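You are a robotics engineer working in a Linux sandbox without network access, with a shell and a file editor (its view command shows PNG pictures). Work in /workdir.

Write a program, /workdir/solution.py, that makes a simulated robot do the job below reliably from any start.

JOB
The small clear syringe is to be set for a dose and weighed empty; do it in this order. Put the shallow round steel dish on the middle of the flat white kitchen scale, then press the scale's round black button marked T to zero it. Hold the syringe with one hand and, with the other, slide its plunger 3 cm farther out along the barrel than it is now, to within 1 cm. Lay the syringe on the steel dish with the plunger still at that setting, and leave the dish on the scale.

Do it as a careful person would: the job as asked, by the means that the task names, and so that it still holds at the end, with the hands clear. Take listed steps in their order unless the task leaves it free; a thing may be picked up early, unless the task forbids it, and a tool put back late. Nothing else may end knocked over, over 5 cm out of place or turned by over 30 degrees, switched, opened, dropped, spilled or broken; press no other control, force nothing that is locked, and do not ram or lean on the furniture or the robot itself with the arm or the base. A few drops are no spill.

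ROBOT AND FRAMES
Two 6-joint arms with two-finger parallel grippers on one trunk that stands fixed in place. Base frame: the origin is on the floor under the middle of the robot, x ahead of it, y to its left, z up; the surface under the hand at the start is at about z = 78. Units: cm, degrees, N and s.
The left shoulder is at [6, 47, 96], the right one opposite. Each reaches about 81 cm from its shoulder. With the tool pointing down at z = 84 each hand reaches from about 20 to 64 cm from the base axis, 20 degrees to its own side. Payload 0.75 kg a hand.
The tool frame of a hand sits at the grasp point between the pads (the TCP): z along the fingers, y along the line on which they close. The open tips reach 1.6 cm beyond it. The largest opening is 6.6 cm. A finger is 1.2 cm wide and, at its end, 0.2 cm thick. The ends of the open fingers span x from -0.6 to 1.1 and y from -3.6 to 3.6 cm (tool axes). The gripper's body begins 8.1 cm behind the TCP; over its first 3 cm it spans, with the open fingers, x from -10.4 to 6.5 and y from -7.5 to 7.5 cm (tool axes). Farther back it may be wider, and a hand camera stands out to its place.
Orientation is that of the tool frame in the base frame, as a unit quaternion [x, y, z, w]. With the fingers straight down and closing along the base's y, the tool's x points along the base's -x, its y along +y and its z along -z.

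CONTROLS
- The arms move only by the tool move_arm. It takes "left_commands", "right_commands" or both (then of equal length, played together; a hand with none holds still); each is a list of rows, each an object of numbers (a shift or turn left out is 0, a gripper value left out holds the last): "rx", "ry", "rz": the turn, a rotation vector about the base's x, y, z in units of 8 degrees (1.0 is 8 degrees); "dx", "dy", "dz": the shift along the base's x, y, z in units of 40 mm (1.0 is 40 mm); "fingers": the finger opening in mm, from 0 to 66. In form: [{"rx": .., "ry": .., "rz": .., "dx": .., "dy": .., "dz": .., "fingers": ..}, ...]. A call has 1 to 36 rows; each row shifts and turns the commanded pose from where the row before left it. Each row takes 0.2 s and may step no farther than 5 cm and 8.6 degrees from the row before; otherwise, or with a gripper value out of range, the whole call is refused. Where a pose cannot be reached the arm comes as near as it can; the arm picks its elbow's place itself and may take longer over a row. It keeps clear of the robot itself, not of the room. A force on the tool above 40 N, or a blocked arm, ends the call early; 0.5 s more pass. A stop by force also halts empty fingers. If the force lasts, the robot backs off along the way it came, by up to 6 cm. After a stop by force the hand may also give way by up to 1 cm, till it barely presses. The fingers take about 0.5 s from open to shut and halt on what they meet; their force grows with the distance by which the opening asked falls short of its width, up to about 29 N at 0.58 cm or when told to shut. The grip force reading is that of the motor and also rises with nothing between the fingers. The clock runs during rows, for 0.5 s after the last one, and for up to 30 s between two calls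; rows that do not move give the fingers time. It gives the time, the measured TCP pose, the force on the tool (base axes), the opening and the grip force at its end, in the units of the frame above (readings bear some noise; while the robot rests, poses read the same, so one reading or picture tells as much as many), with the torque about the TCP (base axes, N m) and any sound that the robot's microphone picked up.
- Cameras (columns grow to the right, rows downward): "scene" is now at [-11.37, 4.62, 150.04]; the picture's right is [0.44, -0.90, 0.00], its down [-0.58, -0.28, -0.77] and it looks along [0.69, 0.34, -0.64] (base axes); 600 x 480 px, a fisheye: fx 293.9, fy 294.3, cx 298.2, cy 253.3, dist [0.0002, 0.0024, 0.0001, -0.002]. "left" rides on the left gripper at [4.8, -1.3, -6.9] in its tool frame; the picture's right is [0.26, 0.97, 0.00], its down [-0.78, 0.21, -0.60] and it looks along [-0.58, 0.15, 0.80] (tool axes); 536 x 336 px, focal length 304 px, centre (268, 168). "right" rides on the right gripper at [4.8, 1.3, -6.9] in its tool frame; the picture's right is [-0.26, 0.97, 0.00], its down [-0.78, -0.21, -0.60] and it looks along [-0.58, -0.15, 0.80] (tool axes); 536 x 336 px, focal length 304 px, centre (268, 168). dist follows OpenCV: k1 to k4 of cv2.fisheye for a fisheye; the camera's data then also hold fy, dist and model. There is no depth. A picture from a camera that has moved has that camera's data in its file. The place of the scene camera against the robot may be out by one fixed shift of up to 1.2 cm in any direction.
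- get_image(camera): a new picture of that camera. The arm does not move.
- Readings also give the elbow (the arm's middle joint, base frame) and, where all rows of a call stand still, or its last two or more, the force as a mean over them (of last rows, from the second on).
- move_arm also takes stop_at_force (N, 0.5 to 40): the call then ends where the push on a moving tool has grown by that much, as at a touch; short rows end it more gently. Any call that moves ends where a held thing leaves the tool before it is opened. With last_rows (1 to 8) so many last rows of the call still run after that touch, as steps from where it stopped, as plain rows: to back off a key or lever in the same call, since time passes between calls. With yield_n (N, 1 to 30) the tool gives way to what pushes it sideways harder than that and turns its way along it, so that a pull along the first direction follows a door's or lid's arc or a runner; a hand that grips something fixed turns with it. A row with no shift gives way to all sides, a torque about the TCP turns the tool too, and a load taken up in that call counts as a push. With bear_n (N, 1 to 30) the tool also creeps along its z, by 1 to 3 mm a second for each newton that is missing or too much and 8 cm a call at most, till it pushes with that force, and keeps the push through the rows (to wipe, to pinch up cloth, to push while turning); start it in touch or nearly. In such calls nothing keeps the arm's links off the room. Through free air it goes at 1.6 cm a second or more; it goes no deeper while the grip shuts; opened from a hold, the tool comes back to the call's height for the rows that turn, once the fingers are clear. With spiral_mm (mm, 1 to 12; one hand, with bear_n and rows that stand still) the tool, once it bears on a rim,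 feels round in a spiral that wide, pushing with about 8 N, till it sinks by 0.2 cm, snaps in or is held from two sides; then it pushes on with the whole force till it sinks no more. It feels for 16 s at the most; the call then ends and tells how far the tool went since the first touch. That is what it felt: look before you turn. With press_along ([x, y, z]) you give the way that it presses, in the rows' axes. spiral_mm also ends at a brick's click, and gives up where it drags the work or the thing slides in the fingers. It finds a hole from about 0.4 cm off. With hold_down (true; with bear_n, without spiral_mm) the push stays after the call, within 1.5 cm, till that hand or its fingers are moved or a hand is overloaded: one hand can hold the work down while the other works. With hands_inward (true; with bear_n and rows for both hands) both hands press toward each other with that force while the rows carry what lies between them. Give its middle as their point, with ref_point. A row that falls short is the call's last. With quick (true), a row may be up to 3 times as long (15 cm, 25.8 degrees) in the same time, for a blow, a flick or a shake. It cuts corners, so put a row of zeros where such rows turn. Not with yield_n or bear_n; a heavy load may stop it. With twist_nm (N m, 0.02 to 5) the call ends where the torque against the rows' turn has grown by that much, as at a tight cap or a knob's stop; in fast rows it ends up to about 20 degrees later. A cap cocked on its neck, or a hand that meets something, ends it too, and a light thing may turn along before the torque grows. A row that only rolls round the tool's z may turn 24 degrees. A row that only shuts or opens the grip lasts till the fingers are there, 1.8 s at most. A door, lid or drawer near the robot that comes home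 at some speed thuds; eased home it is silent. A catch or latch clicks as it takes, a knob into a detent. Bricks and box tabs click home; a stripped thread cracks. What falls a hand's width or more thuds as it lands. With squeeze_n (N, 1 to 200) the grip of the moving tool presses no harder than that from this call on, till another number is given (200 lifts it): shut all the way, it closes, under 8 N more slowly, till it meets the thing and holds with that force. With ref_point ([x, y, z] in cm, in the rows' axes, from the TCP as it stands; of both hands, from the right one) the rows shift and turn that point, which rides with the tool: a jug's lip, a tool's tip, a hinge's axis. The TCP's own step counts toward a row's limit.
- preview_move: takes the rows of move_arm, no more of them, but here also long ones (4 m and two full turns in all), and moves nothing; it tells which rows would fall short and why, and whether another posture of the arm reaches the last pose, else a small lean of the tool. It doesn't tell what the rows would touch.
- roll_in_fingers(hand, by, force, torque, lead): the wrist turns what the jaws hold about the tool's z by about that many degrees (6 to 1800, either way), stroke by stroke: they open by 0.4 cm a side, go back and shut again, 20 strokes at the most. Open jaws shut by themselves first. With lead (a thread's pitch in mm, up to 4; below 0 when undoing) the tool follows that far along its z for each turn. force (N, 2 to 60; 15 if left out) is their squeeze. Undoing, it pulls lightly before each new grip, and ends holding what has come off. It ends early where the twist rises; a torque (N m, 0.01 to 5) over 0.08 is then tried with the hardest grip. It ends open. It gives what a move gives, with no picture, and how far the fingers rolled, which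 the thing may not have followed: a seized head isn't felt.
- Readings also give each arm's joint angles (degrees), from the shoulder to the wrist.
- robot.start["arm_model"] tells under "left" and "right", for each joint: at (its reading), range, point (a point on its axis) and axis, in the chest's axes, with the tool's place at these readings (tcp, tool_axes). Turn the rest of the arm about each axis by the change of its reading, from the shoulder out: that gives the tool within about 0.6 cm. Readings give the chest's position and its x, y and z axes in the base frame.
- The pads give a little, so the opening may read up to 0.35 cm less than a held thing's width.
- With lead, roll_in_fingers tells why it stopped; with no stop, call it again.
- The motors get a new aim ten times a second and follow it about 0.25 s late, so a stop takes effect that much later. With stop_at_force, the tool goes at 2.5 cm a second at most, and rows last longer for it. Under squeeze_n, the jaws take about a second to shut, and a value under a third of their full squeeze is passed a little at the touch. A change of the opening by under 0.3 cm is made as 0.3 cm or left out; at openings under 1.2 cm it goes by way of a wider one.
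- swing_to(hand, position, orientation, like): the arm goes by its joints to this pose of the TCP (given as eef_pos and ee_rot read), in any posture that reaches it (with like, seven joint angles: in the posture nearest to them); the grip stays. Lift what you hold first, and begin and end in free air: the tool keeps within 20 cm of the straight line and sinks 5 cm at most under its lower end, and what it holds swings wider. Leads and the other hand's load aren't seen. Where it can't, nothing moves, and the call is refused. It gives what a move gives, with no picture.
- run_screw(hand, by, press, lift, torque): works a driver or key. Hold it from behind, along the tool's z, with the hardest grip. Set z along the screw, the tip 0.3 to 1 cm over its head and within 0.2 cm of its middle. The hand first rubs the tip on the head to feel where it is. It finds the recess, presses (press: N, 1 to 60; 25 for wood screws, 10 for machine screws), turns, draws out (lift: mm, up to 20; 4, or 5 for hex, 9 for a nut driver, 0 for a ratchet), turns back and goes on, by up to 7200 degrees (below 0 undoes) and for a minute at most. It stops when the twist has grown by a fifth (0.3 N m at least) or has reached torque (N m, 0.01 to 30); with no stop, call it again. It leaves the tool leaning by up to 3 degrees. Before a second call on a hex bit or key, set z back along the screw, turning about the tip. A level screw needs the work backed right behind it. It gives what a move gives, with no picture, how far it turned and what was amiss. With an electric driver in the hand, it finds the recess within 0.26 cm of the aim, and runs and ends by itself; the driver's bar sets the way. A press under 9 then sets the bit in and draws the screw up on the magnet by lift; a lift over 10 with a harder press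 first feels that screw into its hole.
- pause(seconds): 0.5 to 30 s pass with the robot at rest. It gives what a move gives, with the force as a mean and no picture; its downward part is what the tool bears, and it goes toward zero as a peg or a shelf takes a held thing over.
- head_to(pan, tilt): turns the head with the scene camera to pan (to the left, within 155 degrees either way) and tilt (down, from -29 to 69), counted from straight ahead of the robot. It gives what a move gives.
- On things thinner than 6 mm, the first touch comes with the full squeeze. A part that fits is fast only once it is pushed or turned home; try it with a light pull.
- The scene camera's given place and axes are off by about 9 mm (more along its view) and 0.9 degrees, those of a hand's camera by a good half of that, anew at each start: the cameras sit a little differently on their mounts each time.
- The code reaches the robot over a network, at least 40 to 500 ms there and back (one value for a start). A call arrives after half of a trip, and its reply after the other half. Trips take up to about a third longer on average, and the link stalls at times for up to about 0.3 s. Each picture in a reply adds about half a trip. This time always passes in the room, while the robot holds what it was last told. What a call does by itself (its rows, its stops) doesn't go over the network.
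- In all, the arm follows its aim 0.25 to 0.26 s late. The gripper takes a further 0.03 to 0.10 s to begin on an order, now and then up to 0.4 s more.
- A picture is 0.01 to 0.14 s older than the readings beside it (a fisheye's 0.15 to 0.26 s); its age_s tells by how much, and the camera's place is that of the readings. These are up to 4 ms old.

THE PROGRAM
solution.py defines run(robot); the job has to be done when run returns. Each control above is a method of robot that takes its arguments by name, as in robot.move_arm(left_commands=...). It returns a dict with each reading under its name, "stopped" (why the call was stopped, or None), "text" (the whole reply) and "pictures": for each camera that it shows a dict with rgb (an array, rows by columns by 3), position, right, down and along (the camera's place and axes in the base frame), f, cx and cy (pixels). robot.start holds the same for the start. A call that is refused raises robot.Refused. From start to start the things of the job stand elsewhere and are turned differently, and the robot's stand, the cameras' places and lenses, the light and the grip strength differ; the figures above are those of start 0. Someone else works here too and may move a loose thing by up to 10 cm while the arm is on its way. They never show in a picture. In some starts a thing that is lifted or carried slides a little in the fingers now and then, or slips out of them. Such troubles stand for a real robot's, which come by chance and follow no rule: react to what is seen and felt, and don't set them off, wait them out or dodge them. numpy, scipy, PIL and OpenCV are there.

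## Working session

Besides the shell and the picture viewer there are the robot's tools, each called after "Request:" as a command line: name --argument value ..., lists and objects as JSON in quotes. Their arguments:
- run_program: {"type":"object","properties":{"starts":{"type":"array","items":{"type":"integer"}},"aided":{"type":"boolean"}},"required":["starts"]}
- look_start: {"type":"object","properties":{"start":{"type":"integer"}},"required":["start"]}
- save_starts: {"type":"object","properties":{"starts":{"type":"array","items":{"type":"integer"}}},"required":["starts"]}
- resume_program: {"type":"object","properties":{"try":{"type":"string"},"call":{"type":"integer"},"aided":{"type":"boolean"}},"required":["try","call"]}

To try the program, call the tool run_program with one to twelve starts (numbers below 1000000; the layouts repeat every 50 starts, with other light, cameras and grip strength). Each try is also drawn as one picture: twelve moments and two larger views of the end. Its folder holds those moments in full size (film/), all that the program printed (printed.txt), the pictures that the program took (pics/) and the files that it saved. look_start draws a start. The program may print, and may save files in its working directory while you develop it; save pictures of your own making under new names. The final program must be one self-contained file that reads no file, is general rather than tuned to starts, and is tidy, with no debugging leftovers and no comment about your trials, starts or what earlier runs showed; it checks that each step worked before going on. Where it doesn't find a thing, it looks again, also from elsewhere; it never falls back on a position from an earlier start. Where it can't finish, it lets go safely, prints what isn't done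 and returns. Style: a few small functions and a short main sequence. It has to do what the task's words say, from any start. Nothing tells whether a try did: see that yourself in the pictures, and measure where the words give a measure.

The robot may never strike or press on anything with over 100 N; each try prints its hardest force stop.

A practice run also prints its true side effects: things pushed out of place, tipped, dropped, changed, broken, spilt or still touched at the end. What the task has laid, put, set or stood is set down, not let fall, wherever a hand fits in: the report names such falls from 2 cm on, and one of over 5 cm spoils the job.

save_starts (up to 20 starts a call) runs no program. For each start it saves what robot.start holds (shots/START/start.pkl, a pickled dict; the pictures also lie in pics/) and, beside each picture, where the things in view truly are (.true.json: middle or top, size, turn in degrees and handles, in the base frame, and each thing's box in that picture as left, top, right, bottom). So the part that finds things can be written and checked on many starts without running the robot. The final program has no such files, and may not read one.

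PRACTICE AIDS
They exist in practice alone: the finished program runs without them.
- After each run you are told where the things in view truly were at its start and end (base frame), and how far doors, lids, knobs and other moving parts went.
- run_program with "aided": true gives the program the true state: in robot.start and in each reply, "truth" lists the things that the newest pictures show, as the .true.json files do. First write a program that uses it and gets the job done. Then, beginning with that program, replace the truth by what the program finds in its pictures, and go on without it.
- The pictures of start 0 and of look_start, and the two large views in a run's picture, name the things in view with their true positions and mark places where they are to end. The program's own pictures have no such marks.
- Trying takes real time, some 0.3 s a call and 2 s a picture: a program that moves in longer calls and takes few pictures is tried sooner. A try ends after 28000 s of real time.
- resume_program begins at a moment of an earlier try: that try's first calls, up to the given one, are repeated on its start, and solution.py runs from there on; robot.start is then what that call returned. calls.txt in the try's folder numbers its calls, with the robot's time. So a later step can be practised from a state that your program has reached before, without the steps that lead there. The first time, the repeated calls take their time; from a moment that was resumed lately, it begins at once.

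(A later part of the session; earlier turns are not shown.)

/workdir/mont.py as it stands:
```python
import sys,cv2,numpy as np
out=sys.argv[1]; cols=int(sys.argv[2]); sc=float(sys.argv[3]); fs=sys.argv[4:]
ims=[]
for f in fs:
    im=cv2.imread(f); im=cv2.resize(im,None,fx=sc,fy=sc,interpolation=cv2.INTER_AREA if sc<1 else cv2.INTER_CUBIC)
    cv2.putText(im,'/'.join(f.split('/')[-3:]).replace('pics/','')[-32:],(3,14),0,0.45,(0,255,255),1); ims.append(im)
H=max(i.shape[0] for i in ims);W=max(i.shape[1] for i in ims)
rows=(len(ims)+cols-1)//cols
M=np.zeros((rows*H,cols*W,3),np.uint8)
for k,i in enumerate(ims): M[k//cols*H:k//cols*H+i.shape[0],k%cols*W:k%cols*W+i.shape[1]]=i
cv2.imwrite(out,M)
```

View /workdir/v/a.png

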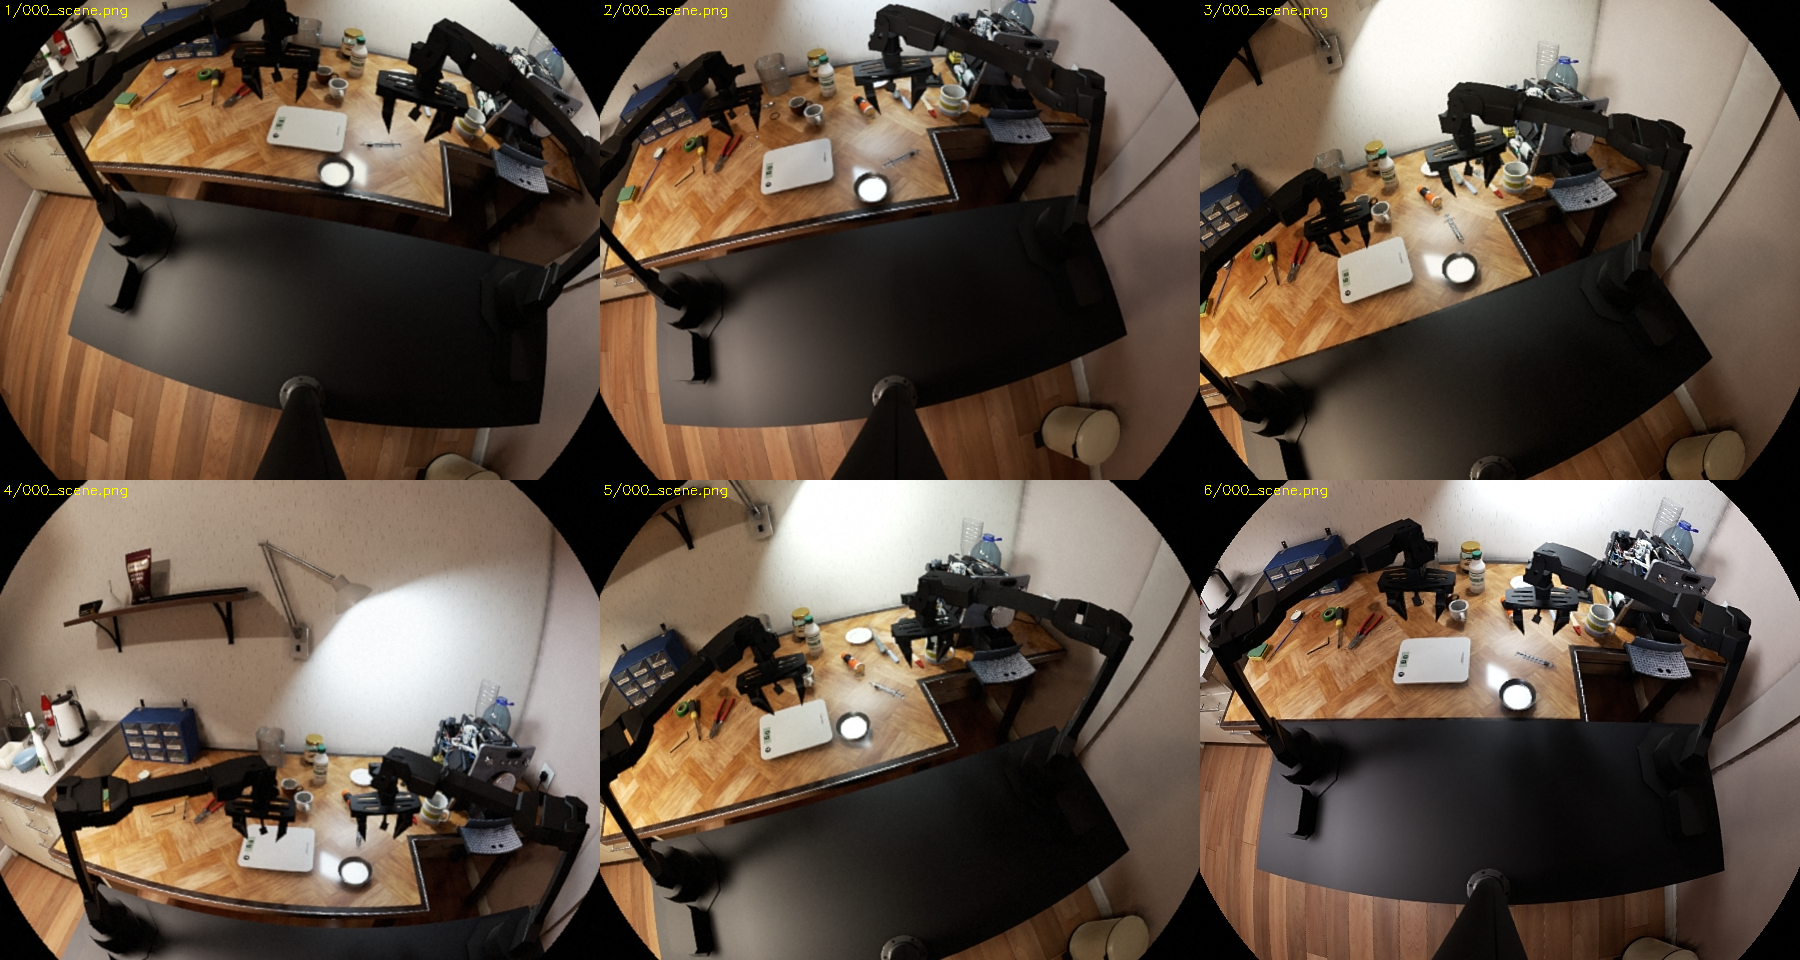

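View /workdir/v/b.png

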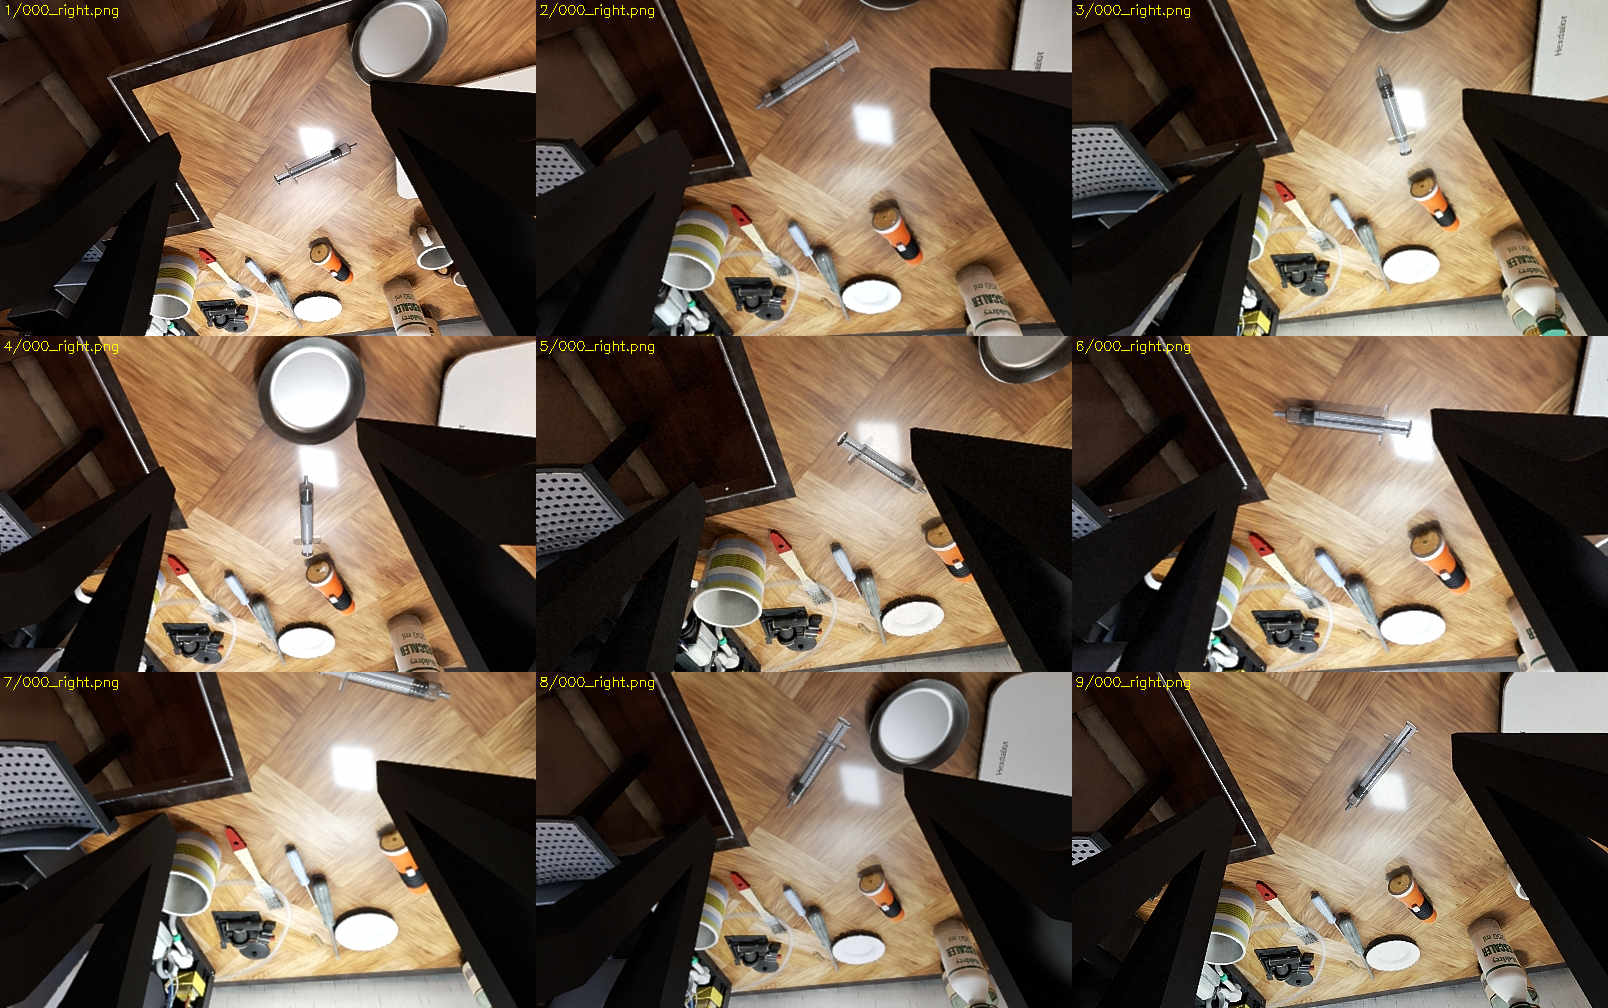

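View /workdir/v/c.png

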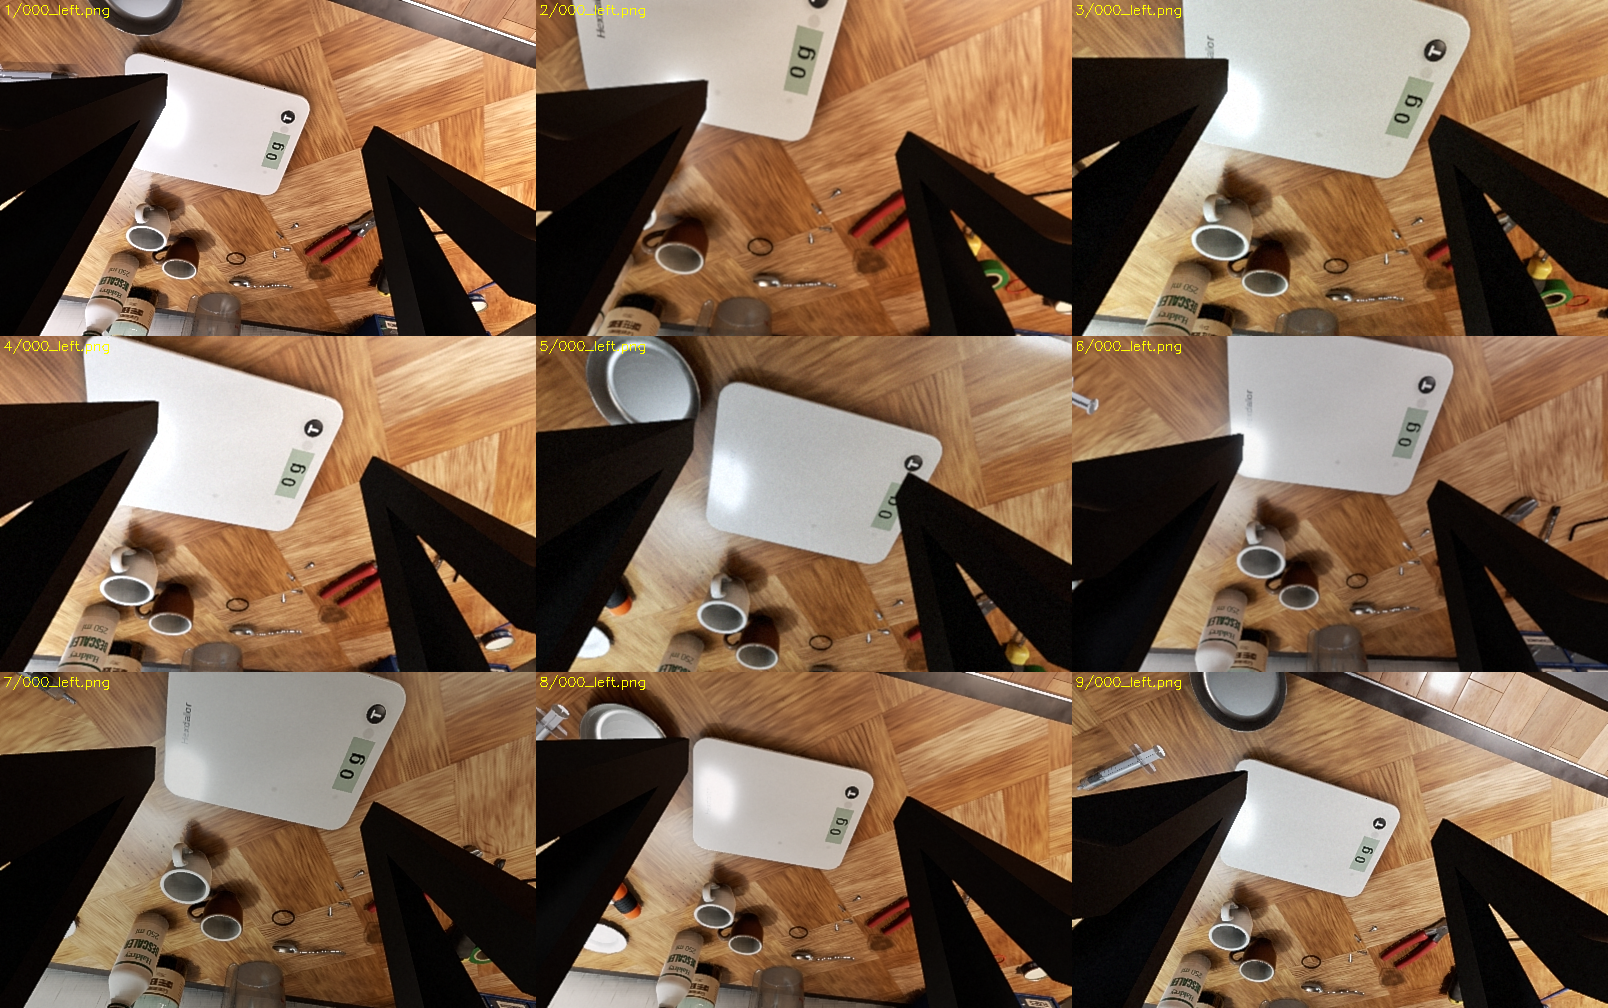

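```bash
cd /workdir; cat > err.py <<'E'
import json,pickle,numpy as np,cv2
from scipy.optimize import least_squares
from scipy.spatial.transform import Rotation as Rot
np.set_printoptions(precision=2,suppress=True,linewidth=200)
def proj(p,P):
    R=np.array([p['right'],p['down'],p['along']]); q=(np.array(P)-p['position'])@R.T
    if p.get('model')=='fisheye':
        r=np.hypot(q[0],q[1]); th=np.arctan2(r,q[2]); k=p['dist']; td=th*(1+k[0]*th**2+k[1]*th**4+k[2]*th**6+k[3]*th**8)
        return np.array([p['cx']+p['f']*td*q[0]/r,p['cy']+p['fy']*td*q[1]/r])
    return np.array([p['cx']+p['f']*q[0]/q[2],p['cy']+p['f']*q[1]/q[2]])
for s in range(20):
    d=pickle.load(open(f'shots/{s}/start.pkl','rb'))
    out=[]
    for c,n in (('left','kitchen scale tare button'),('right','torch switch'),('scene','screw dish')):
        for t in json.load(open(f'shots/{s}/pics/000_{c}.true.json'))['things']:
            if t['name']==n and 'box' in t:
                b=t['box']; out.append((c,np.array([(b[0]+b[2])/2,(b[1]+b[3])/2])-proj(d['pictures'][c],t['centre'])))
    P=d['pictures']
    def rel(h):
        R=Rot.from_quat(d[h+'_ee_rot']).as_matrix(); return R.T@(P[h]['position']-d[h+'_eef_pos']), R.T@P[h]['along']
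    print(s,out,P['left']['f'],P['right']['f'],P['left']['rgb'].shape,P['scene']['position'],*rel('left'),np.array(d['left_eef_pos']))
E
python3 err.py; python3 -c "import torch" ; pip list 2>/dev/null | head -50
```

```text
0 [('left', array([9.11, 6.24])), ('right', array([8.31, 0.53])), ('scene', array([3.11, 3.52]))] 304.0 304.0 (336, 536, 3) [-11.37   4.62 150.04] [ 4.82 -1.27 -6.98] [-0.58  0.15  0.8 ] [ 32.77  13.46 103.44]
1 [('left', array([  7.79, -10.03])), ('scene', array([ 3.52, -7.56]))] 304.0 304.0 (336, 536, 3) [-14.34   1.35 145.72] [ 4.82 -1.29 -6.99] [-0.58  0.15  0.8 ] [ 31.93  15.39 106.55]
2 [('left', array([-2.4 , 13.52])), ('right', array([12.43,  6.6 ])), ('scene', array([-0.54,  0.05]))] 304.0 304.0 (336, 536, 3) [-14.35  -1.36 145.71] [ 4.71 -1.23 -6.97] [-0.58  0.15  0.8 ] [ 41.7   24.58 100.89]
3 [('left', array([  0.56, -16.61])), ('right', array([ 8.23, -4.28])), ('scene', array([-1.52, -9.89]))] 304.0 304.0 (336, 536, 3) [-12.63  -3.61 147.77] [ 4.69 -1.31 -7.02] [-0.58  0.15  0.8 ] [33.28 12.02 98.  ]
4 [('left', array([ -7.19, -23.04])), ('right', array([-9.25, -4.01])), ('scene', array([ 3.77, -7.32]))] 304.0 304.0 (336, 536, 3) [ -9.5    0.8  152.04] [ 4.73 -1.21 -7.02] [-0.57  0.15  0.8 ] [32.82 13.35 99.16]
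5 [('left', array([ 6.22, 20.28])), ('right', array([-7.63, -7.66])), ('scene', array([ 3.63, -4.26]))] 304.0 304.0 (336, 536, 3) [-12.45  -2.77 147.62] [ 4.83 -1.28 -7.  ] [-0.58  0.16  0.8 ] [ 34.43   8.39 100.43]
6 [('left', array([-12.9 , -14.34])), ('right', array([  8.86, -14.9 ])), ('scene', array([-4.75, -2.33]))] 304.0 304.0 (336, 536, 3) [-13.65  -0.14 146.11] [ 4.8  -1.23 -7.  ] [-0.58  0.15  0.8 ] [ 32.47  14.25 103.94]
7 [('left', array([10.27, -5.17])), ('right', array([ 8.38, -1.87])), ('scene', array([ 2.62, -2.29]))] 304.0 304.0 (336, 536, 3) [-10.77   3.29 150.14] [ 4.81 -1.31 -6.99] [-0.58  0.15  0.8 ] [ 33.91  10.25 103.75]
8 [('left', array([ 11.31, -13.44])), ('right', array([ -8.02, -13.9 ])), ('scene', array([-2.74,  2.18]))] 304.0 304.0 (336, 536, 3) [-11.34  -4.08 149.7 ] [ 4.86 -1.25 -7.  ] [-0.58  0.15  0.8 ] [ 26.48  11.9  106.99]
9 [('left', array([-15.1 ,  23.32])), ('right', array([-7.88, -8.27])), ('scene', array([ 2.86, -0.08]))] 304.0 304.0 (336, 536, 3) [-12.27   3.92 148.32] [ 4.78 -1.31 -6.96] [-0.58  0.15  0.8 ] [ 27.34   9.67 107.96]
10 [('left', array([1.97, 9.21])), ('right', array([20.46, 17.48])), ('scene', array([-4.19, -3.4 ]))] 304.0 304.0 (336, 536, 3) [-14.94  -2.99 145.7 ] [ 4.71 -1.29 -7.01] [-0.58  0.15  0.8 ] [34.68  6.9  99.06]
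11 [('left', array([ 11.77, -13.52])), ('right', array([ 7.33, 13.34])), ('scene', array([-0.15, -7.49]))] 304.0 304.0 (336, 536, 3) [-13.81  -3.02 146.48] [ 4.75 -1.21 -7.  ] [-0.57  0.15  0.8 ] [ 33.13  12.53 100.41]
12 [('left', array([-11.86,   2.72])), ('right', array([-14.13,   2.08])), ('scene', array([-6.27, -1.16]))] 304.0 304.0 (336, 536, 3) [-13.55   1.65 146.32] [ 4.78 -1.2  -7.  ] [-0.57  0.15  0.8 ] [ 27.5    9.29 106.65]
13 [('left', array([12.39, 10.89])), ('right', array([ 9.48, 12.52])), ('scene', array([ 3.09, -4.08]))] 304.0 304.0 (336, 536, 3) [-13.77   3.45 146.66] [ 4.85 -1.3  -6.96] [-0.58  0.15  0.8 ] [ 32.45  14.25 101.34]
14 [('left', array([36.99, -3.77])), ('right', array([23.3 ,  4.96])), ('scene', array([-0.47, -9.49]))] 304.0 304.0 (336, 536, 3) [-10.83   3.05 149.91] [ 4.74 -1.31 -6.98] [-0.58  0.15  0.8 ] [ 28.49   5.51 108.57]
15 [('left', array([-11.74,   8.55])), ('scene', array([-4.24, -1.38]))] 304.0 304.0 (336, 536, 3) [-12.04  -6.2  150.53] [ 4.71 -1.23 -7.06] [-0.58  0.15  0.8 ] [ 28.84   3.07 104.17]
16 [('left', array([-3.08,  9.7 ])), ('scene', array([-3.33, -2.66]))] 304.0 304.0 (336, 536, 3) [-12.44   2.96 147.69] [ 4.74 -1.32 -7.02] [-0.58  0.15  0.8 ] [34.21  9.   97.9 ]
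17 [('left', array([ 8.26, 17.09])), ('scene', array([-6.44, -2.26]))] 304.0 304.0 (336, 536, 3) [-13.99  -2.1  146.08] [ 4.75 -1.19 -6.99] [-0.58  0.16  0.8 ] [34.89  5.68 98.07]
18 [('scene', array([-4.09, -7.58]))] 304.0 304.0 (336, 536, 3) [-14.82  -3.04 145.79] [ 4.73 -1.21 -7.02] [-0.58  0.16  0.8 ] [34.54  7.58 97.99]
19 [('left', array([6.87, 1.59])), ('right', array([-10.66,   0.76])), ('scene', array([-0.96, -2.49]))] 304.0 304.0 (336, 536, 3) [-14.52  -1.97 145.71] [ 4.72 -1.16 -7.04] [-0.57  0.15  0.8 ] [ 36.39  20.56 101.72]Traceback (most recent call last):
  File "<string>", line 1, in <module>
    import torch
ModuleNotFoundError: No module named 'torch'
```

```bash
cd /workdir; cat > solution.py <<'E'
import numpy as np, pickle
from scipy.spatial.transform import Rotation as Rot
np.set_printoptions(precision=2,suppress=True,linewidth=200)
def T(r,n): return [t for t in r['truth'] if t['name']==n][0]
def down(yaw): return Rot.from_euler('z',yaw,degrees=True)*Rot.from_quat([0,1,0,0])
class A:
    def __init__(s,robot,h):
        s.r=robot;s.h=h;s.p=np.array(robot.start[h+'_eef_pos']);s.R=Rot.from_quat(robot.start[h+'_ee_rot'])
    def go(s,p,R=None,f=None,step=3,**k):
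        R=R or s.R; d=np.array(p)-s.p; w=(R*s.R.inv()).as_rotvec(degrees=True)
        n=int(max(1,np.ceil(np.linalg.norm(d)/step),np.ceil(np.linalg.norm(w)/7)))
        row=dict(zip(('dx','dy','dz','rx','ry','rz'),map(float,[*d/n/4,*w/n/8])))
        if f is not None: row['fingers']=f
        o=s.r.move_arm(**{s.h+'_commands':[row]*n},**k)
        s.p=np.array(p,float);s.R=R
        print(s.h,'cmd',s.p,'err',np.array(o[s.h+'_eef_pos'])-s.p,(Rot.from_quat(o[s.h+'_ee_rot'])*R.inv()).as_rotvec(degrees=True),'F',o[s.h+'_contact_force'],'w',o[s.h+'_grip_width'],o[s.h+'_grasp_force'],o['stopped'],o['time_s'],list(o['pictures']))
        return o
def run(robot):
    st=robot.start
    print(type(st['truth']),str(st['truth'])[:300])
    L=A(robot,'left');R=A(robot,'right')
    o=L.go(L.p+[0,0,2]); print(o['text']); print(o.keys())
    o=robot.head_to(pan=0,tilt=50); print(o['text'][-300:],list(o['pictures']))
    o=robot.get_image(camera='scene'); print(o['text'],o.keys())
    sy=np.array(T(o,'syringe')['centre']); di=np.array(T(o,'screw dish')['centre']); b=np.array(T(o,'kitchen scale tare button')['centre'])
    for z in (12,6,3):
        R.go(sy+[0,0,z],down(13)); robot.get_image(camera='right')
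    R.go(sy+[0,0,5],down(-77)); robot.get_image(camera='right')
    for f in (40,20,0):
        R.go(R.p,f=f); o=robot.pause(seconds=1); print(o['right_grip_width'],o['right_grasp_force']); robot.get_image(camera='right')
    for k in range(6):
        R.go(R.p+[0.1,0,0])
    for k in range(6):
        R.go(R.p+[0,0,0.2])
    R.go(di+[0,0,10],down(0),f=66); robot.get_image(camera='right')
    R.go(di+[0,0,5],down(0),f=66); robot.get_image(camera='right')
    L.go(b+[0,0,12],down(0),f=0); robot.get_image(camera='left')
    L.go(b+[0,0,5],down(0)); robot.get_image(camera='left')
    print(robot.preview_move(right_commands=[dict(dx=8,dy=5)])['text'])
    print(robot.preview_move(right_commands=[dict(rz=-20)]))
    R.go([35,-15,92],Rot.from_euler('x',30,degrees=True)*down(90))
    robot.get_image(camera='scene')
E
```

```text
(no output)
```

Request:
run_program --starts '[0]' --aided true

```text
start 0: the program ran to its end; ended at 42 s after 44 calls; force stops 0; side effects: none; picture: runs/003_start0/film.png
truly, at the start (base frame, cm): screw dish middle [27.7, -7.6, 79.2], turned 39.0 degrees; kitchen scale pan top [40.0, 10.2, 79.8], turned 180.0 degrees; kitchen scale tare button middle [34.5, 20.6, 79.9], slid to -0.0 (shut 0.0, open 0.2); syringe middle [47.5, -12.9, 78.8], turned 103.0 degrees; syringe plunger middle [46.7, -9.5, 78.9], slid to 1.0 (shut 0.0, open 5.4); kitchen scale middle [40.0, 12.0, 78.9], turned 180.0 degrees; torch switch middle [61.3, -11.5, 81.6], slid to -0.0 (shut 0.0, open 0.6); pocket torch middle [62.2, -11.1, 79.7], turned 20.0 degrees; blue screwdriver middle [63.7, -25.6, 78.7], turned -172.0 degrees; striped mug middle [53.6, -40.9, 82.5], turned -149.0 degrees; espresso cup middle [58.0, 5.0, 80.8],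 turned -160.0 degrees; flat brush middle [60.8, -32.7, 78.4], turned -170.0 degrees; casing screw middle [55.7, 28.7, 78.2], turned -20.0 degrees; casing screw middle [58.6, 26.9, 78.2], turned -125.0 degrees; grey screwdriver middle [74.9, -23.0, 79.1], turned -178.0 degrees; espresso cup middle [66.0, 10.0, 80.8], turned -90.0 degrees
truly, at the end (base frame, cm): screw dish middle [27.7, -7.6, 79.2], turned 39.0 degrees; kitchen scale pan top [40.0, 10.2, 79.8], turned 180.0 degrees; kitchen scale tare button middle [34.5, 20.6, 79.9], slid to -0.0 (shut 0.0, open 0.2); syringe middle [47.5, -12.9, 78.8], turned 103.0 degrees; syringe plunger middle [46.7, -9.5, 78.9], slid to 1.0 (shut 0.0, open 5.4); kitchen scale middle [40.0, 12.0, 78.9], turned 180.0 degrees; espresso cup middle [58.0, 5.0, 80.8], turned -160.0 degrees; pocket torch middle [62.2, -11.1, 79.7], turned 20.0 degrees; pliers middle [55.2, 39.2, 78.8], turned 158.0 degrees; striped mug middle [53.6, -40.9, 82.5], turned -149.0 degrees; espresso cup middle [66.0, 10.0, 80.8], turned -90.0 degrees; flat brush middle [60.8, -32.7, 78.4], turned -170.0 degrees; grey screwdriver middle [74.9, -23.0, 79.1], turned -178.0 degrees; hex key middle [50.5, 56.5, 78.2], turned -65.0 degrees; flat screwdriver middle [58.0, 49.5, 79.5], turned -163.0 degrees; teaspoon middle [75.0, 28.0, 78.7], turned -90.0 degrees
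truly, parts that move: kitchen scale tare button slides from 0 (shut) to 2 (open) mm: -0 at the start, -0 to -0 on the way, -0 at the end; syringe plunger slides from 0 (shut) to 54 (open) mm: 10 at the start, 10 to 10 on the way, 10 at the end; torch switch slides from 0 (shut) to 6 (open) mm: -0 at the start, -0 to -0 on the way, -0 at the end
nt 6 at its end (1 is at the shoulder); short by 0.2 cm and 46.0 degrees; another posture of the arm reaches the last pose)', 'truth': [{'name': 'screw dish', 'centre': [27.7, -7.6, 79.2], 'size': [10.0, 9.8, 2.4], 'yaw': 39.0, 'tilt': 0, 'foot_top_z': [78.0, 80.3]}, {'name': 'kitchen scale pan', 'top': [40.0, 10.2, 79.8], 'size': [14.6, 14.0], 'yaw': 180.0}, {'name': 'kitchen scale tare button', 'centre': [34.5, 20.6, 79.9], 'handles': [[34.5, 20.6, 80.1]], 'moves': 'slides', 'axis': [0.0, 0.0, -1.0], 'now': -0.0, 'shut_open': [0.0, 0.2]}, {'name': 'syringe', 'centre': [47.5, -12.9, 78.8], 'size': [10.4, 3.8, 1.7], 'yaw': 103.0, 'tilt': 0, 'foot_top_z': [78.0, 79.7]}, {'name': 'syringe plunger', 'centre': [46.7, -9.5, 78.9], 'handles': [[45.8, -5.7, 78.9]], 'moves': 'slides', 'axis': [-0.22, 0.97, 0.0], 'now': 1.0, 'shut_open': [0.0, 5.4]}, {'name': 'kitchen scale', 'centre': [40.0, 12.0, 78.9], 'size': [17.0, 22.0, 1.8], 'yaw': 180.0, 'tilt': 0, 'foot_top_z': [78.0, 79.8]}, {'name': 'espresso cup', 'centre': [58.0, 5.0, 80.8], 'size': [8.4, 6.0, 5.6], 'yaw': -160.0, 'tilt': 0, 'foot_top_z': [78.0, 83.6], 'handles': [[54.4, 3.7, 81.7]]}, {'name': 'pliers', 'centre': [55.2, 39.2, 78.8], 'size': [17.3, 4.0, 1.6], 'yaw': 158.0, 'tilt': 1, 'foot_top_z': [77.8, 79.7], 'handles': [[58.7, 37.0, 78.7]]}, {'name': 'espresso cup', 'centre': [66.0, 10.0, 80.8], 'size': [8.4, 6.0, 5.6], 'yaw': -90.0, 'tilt': 0, 'foot_top_z': [78.0, 83.6],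 'handles': [[66.0, 6.1, 81.7]]}, {'name': 'pocket torch', 'centre': [62.2, -11.1, 79.7], 'size': [11.0, 4.0, 4.0], 'yaw': 20.0, 'tilt': 3, 'foot_top_z': [77.5, 82.0]}, {'name': 'blue screwdriver', 'centre': [63.7, -25.6, 78.7], 'size': [13.0, 1.6, 1.4], 'yaw': -172.0, 'tilt': 0, 'foot_top_z': [78.0, 79.4]}, {'name': 'hex key', 'centre': [50.5, 56.5, 78.2], 'size': [9.5, 3.6, 0.5], 'yaw': -65.0, 'tilt': 0, 'foot_top_z': [78.0, 78.5], 'handles': [[48.8, 56.7, 78.2]]}, {'name': 'flat screwdriver', 'centre': [58.0, 49.5, 79.5], 'size': [21.4, 3.4, 3.1], 'yaw': -163.0, 'tilt': 0, 'foot_top_z': [78.0, 81.1], 'handles': [[63.8, 51.2, 79.5]]}, {'name': 'striped mug', 'centre': [53.6, -40.9, 82.5], 'size': [11.3, 8.0, 9.1], 'yaw': -149.0, 'tilt': 0, 'foot_top_z': [78.0, 87.1]}, {'name': 'flat brush', 'centre': [60.8, -32.7, 78.4], 'size': [17.8, 2.5, 0.8], 'yaw': -170.0, 'tilt': 0, 'foot_top_z': [78.0, 78.8]}], 'pictures': {}}
right cmd [ 35. -15.  92.] err [-0.31 -0.34 -0.97] [-0.75  2.51  0.34] F [-0.7, -0.4, -9.4] w 6.59 0.1 None 41.4 []
```

```bash
cd /workdir; cut -c1-420 runs/003_start0/printed.txt; ls runs/003_start0 runs/003_start0/pics runs/003_start0/film; head -5 runs/003_start0/calls.txt
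```

```text
<class 'list'> [{'name': 'screw dish', 'centre': [27.7, -7.6, 79.2], 'size': [10.0, 9.8, 2.4], 'yaw': 39.0, 'tilt': 0, 'foot_top_z': [78.0, 80.3]}, {'name': 'kitchen scale pan', 'top': [40.0, 10.2, 79.8], 'size': [14.6, 14.0], 'yaw': 180.0}, {'name': 'kitchen scale tare button', 'centre': [34.5, 20.6, 79.9], 'hand
left cmd [ 32.77  13.46 105.44] err [-0.09  0.06 -0.25] [0.11 0.11 0.  ] F [-8.3, 11.7, -9.5] w 6.59 0.0 None 0.8 []
time_s: 0.8
left_eef_pos: [32.68, 13.52, 105.19]
left_ee_rot: [0.001, 1.0, 0.006, -0.005]
left_contact_force: [-8.3, 11.7, -9.5]
left_ft_torque: [-0.35, -0.17, -0.02]
left_grip_width: 6.59
left_grasp_force: 0.0
left_joint angles: [51.4, 14.3, 0.0, 72.8, 0.1, 93.9, 51.3]
left_elbow: [14.2, 36.7, 123.6]
right_eef_pos: [37.71, -18.05, 101.18]
right_ee_rot: [-0.001, 1.0, -0.004, -0.005]
right_contact_force: [-2.7, -0.9, -3.1]
right_ft_torque: [0.07, -0.23, 0.0]
right_grip_width: 6.59
right_grasp_force: 0.1
right_joint angles: [42.4, 14.5, 0.0, 80.1, 0.1, 86.1, 42.2]
right_elbow: [15.79, -38.1, 123.62]
left joints allow a turn about the tool's z of: [220.0, -120.0]
chest position: [-0.0, -0.02, 96.01]
chest axes: [[1.0, 0.0, 0.0], [0.0, 1.0, 0.0], [0.0, 0.0, 1.0]]
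head pan, tilt: [26.4, 39.9]
dict_keys(['stopped', 'text', 'time_s', 'left_eef_pos', 'left_ee_rot', 'left_contact_force', 'left_ft_torque', 'left_grip_width', 'left_grasp_force', 'left_joint angles', 'left_elbow', 'right_eef_pos', 'right_ee_rot', 'right_contact_force', 'right_ft_torque', 'right_grip_width', 'right_grasp_force', 'right_joint angles', 'right_elbow', "left joints allow a turn about the tool's z of", 'chest position', 'chest axes', 
torque: [0.04, -0.21, -0.04]
right_grip_width: 6.59
right_grasp_force: 0.1
right_joint angles: [42.3, 14.5, 0.0, 80.1, 0.1, 86.2, 42.2]
right_elbow: [15.79, -38.1, 123.62]
chest position: [-0.0, -0.02, 96.01]
chest axes: [[1.0, 0.0, 0.0], [0.0, 1.0, 0.0], [0.0, 0.0, 1.0]]
head pan, tilt: [0.1, 50.0] []
taken dict_keys(['stopped', 'text', 'taken', 'truth', 'pictures'])
right cmd [ 47.5 -12.9  90.8] err [-0.33 -0.12  0.17] [ 0.35 -0.07 -0.03] F [-16.7, -14.1, -2.7] w 6.59 0.1 None 4.6 []
right cmd [ 47.5 -12.9  84.8] err [-0.17 -0.02  0.62] [ 0.37 -0.19 -0.03] F [2.2, 2.0, 4.1] w 6.59 0.1 None 5.9 []
right cmd [ 47.5 -12.9  81.8] err [-0.19 -0.07  0.63] [ 0.37 -0.19 -0.03] F [2.5, 2.2, 4.8] w 6.59 0.0 None 7.0 []
right cmd [ 47.5 -12.9  83.8] err [-0.39 -0.45 -0.85] [-1.61  0.55  0.24] F [-9.7, -8.2, -3.9] w 6.59 0.2 None 10.4 []
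right cmd [ 47.5 -12.9  83.8] err [-0.4  -0.41 -0.8 ] [-1.77  0.53  0.24] F [-9.5, -7.9, -2.8] w 4.0 0.1 None 11.7 []
4.0 0.1
right cmd [ 47.5 -12.9  83.8] err [-0.35 -0.38 -0.7 ] [-1.75  0.37  0.24] F [-2.6, -2.2, -0.4] w 2.0 0.1 None 14.6 []
2.0 0.0
right cmd [ 47.5 -12.9  83.8] err [-0.31 -0.37 -0.69] [-1.83  0.28  0.32] F [-2.0, -3.1, -1.1] w 0.0 23.1 None 17.6 []
0.0 23.1
right cmd [ 47.6 -12.9  83.8] err [-0.39 -0.34 -0.64] [-1.74  0.21  0.32] F [-10.9, -8.8, -1.6] w 0.0 22.9 None 20.3 []
right cmd [ 47.7 -12.9  83.8] err [-0.4  -0.27 -0.53] [-1.63 -0.02  0.32] F [-12.8, -9.5, -1.1] w 0.0 22.4 None 21.1 []
right cmd [ 47.8 -12.9  83.8] err [-0.43 -0.22 -0.37] [-1.54 -0.09  0.32] F [-13.1, -11.1, -1.2] w 0.0 23.1 None 22.0 []
right cmd [ 47.9 -12.9  83.8] err [-0.47 -0.19 -0.31] [-1.54 -0.09  0.32] F [-14.5, -10.7, -0.5] w 0.0 23.0 None 22.9 []
right cmd [ 48.  -12.9  83.8] err [-0.44 -0.09 -0.11] [-1.43 -0.33  0.32] F [-16.1, -12.6, -1.2] w 0.0 22.3 None 23.7 []
right cmd [ 48.1 -12.9  83.8] err [-0.31 -0.14  0.05] [-1.18 -0.38  0.24] F [-16.9, -13.3, 0.6] w 0.0 22.7 None 24.6 []
right cmd [ 48.1 -12.9  84. ] err [-0.3  -0.18 -0.12] [-1.45 -0.17  0.07] F [-15.8, -12.8, 0.4] w 0.0 22.2 None 25.4 []
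right cmd [ 48.1 -12.9  84.2] err [-0.29 -0.16 -0.12] [-1.45 -0.17  0.07] F [-16.3, -12.1, -1.5] w 0.0 22.2 None 26.3 []
right cmd [ 48.1 -12.9  84.4] err [-0.29 -0.17 -0.32] [-1.54 -0.09  0.07] F [-9.1, -7.0, -2.1] w 0.0 22.6 None 27.1 []
right cmd [ 48.1 -12.9  84.6] err [-0.33 -0.22 -0.53] [-1.65  0.14  0.07] F [-8.1, -6.4, -1.7] w 0.0 22.8 None 28.0 []
right cmd [ 48.1 -12.9  84.8] err [-0.41 -0.24 -0.71] [-1.83  0.28  0.07] F [-10.5, -8.2, -2.3] w 0.0 22.0 None 28.8 []
right cmd [ 48.1 -12.9  85. ] err [-0.39 -0.25 -0.7 ] [-1.83  0.28  0.07] F [-10.9, -8.7, -2.5] w 0.0 22.7 None 29.7 []
right cmd [27.7 -7.6 89.2] err [ 0.06 -0.31 -1.14] [-1.38  0.34 -0.34] F [8.0, 14.4, -3.1] w 6.59 0.1 None 32.6 []
right cmd [27.7 -7.6 84.2] err [ 0.1  -0.14  0.67] [ 0.11 -0.46 -0.11] F [2.1, 1.9, 6.1] w 6.59 0.1 None 33.9 []
left cmd [34.5 20.6 91.9] err [-0.26 -0.04 -0.15] [0.34 0.34 0.11] F [9.6, -10.3, 0.9] w 0.0 22.7 None 35.9 []
left cmd [34.5 20.6 84.9] err [-0.09 -0.06  0.88] [-0.57 -0.69 -0.11] F [2.8, -2.6, 6.2] w 0.0 22.6 None 37.4 []
right hand would fall short: row 1 (row 1: joint 2 at its end (1 is at the shoulder); short by 20.9 cm and 0.0 degrees; no clear posture reaches the last pose from here)
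{'stopped': None, 'text': 'right hand would fall short: row 1 (row 1: joint 6 at its end (1 is at the shoulder); short by 0.2 cm and 46.0 degrees; another posture of the arm reaches the last pose)', 'right hand would fall short': 'row 1 (row 1: joint 6 at its end (1 is at the shoulder); short by 0.2 cm and 46.0 degrees; another posture of the arm reaches the last pose)', 'truth': [{'name': 'screw dish', 'centre': [27
right cmd [ 35. -15.  92.] err [-0.31 -0.34 -0.97] [-0.75  2.51  0.34] F [-0.7, -0.4, -9.4] w 6.59 0.1 None 41.4 []
runs/003_start0:
calls.txt
film
film.png
pics
printed.txt
solution.py

runs/003_start0/film:
00_0s.png
01_3s.png
02_10s.png
03_10s.png
04_16s.png
05_22s.png
06_27s.png
07_33s.png
08_38s.png
09_38s.png
10_42s.png
11_42s.png

runs/003_start0/pics:
000_left.json
000_left.png
000_right.json
000_right.png
000_scene.json
000_scene.png
003_scene.json
003_scene.png
005_right.json
005_right.png
007_right.json
007_right.png
009_right.json
009_right.png
012_right.json
012_right.png
015_right.json
015_right.png
019_right.json
019_right.png
022_right.json
022_right.png
039_right.json
039_right.png
041_right.json
041_right.png
043_left.json
043_left.png
045_left.json
045_left.png
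050_scene.json
050_scene.png
1 0.8 s move_arm
2 2.4 s head_to
3 2.6 s get_image
4 4.6 s move_arm
5 4.8 s get_image
```

View /workdir/runs/003_start0/film.png

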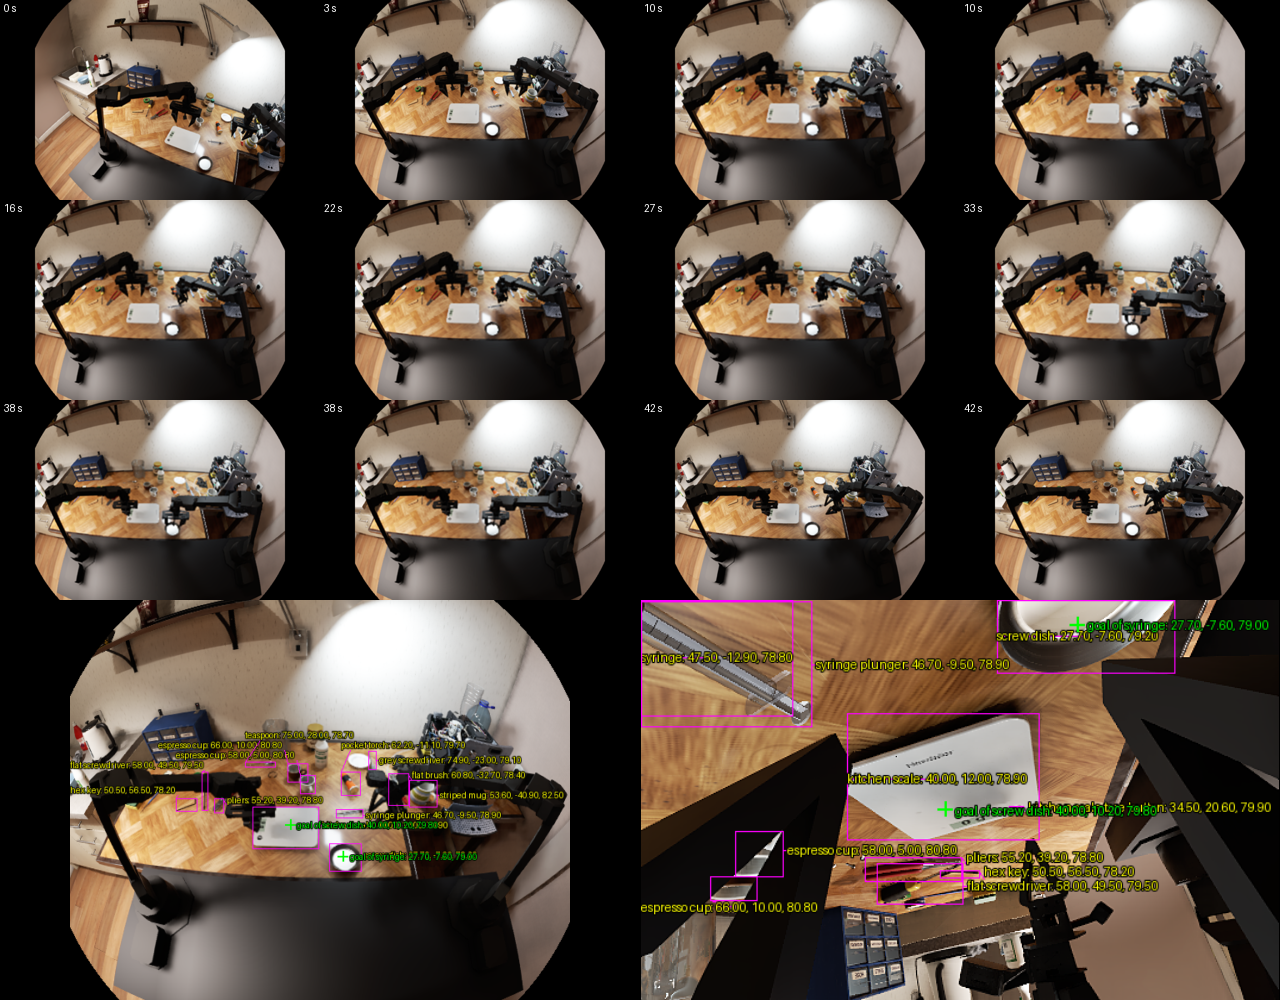

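```bash
cd /workdir; python3 mont.py v/a.png 3 1.15 runs/003_start0/pics/0{05,07,09,12,15,19,22,39,41}_right.png runs/003_start0/pics/04{3,5}_left.png; python3 -c "
import cv2
a=cv2.imread('runs/003_start0/pics/050_scene.png')[140:320,150:500];b=cv2.imread('runs/003_start0/pics/003_scene.png')[140:320,150:500]
import numpy as np
m=np.vstack([a,b]); m=(255*(m/255.)**0.6).astype('uint8')
cv2.imwrite('v/b.png',cv2.resize(m,None,fx=3.5,fy=3.5,interpolation=cv2.INTER_CUBIC))"
```

```text
(no output)
```

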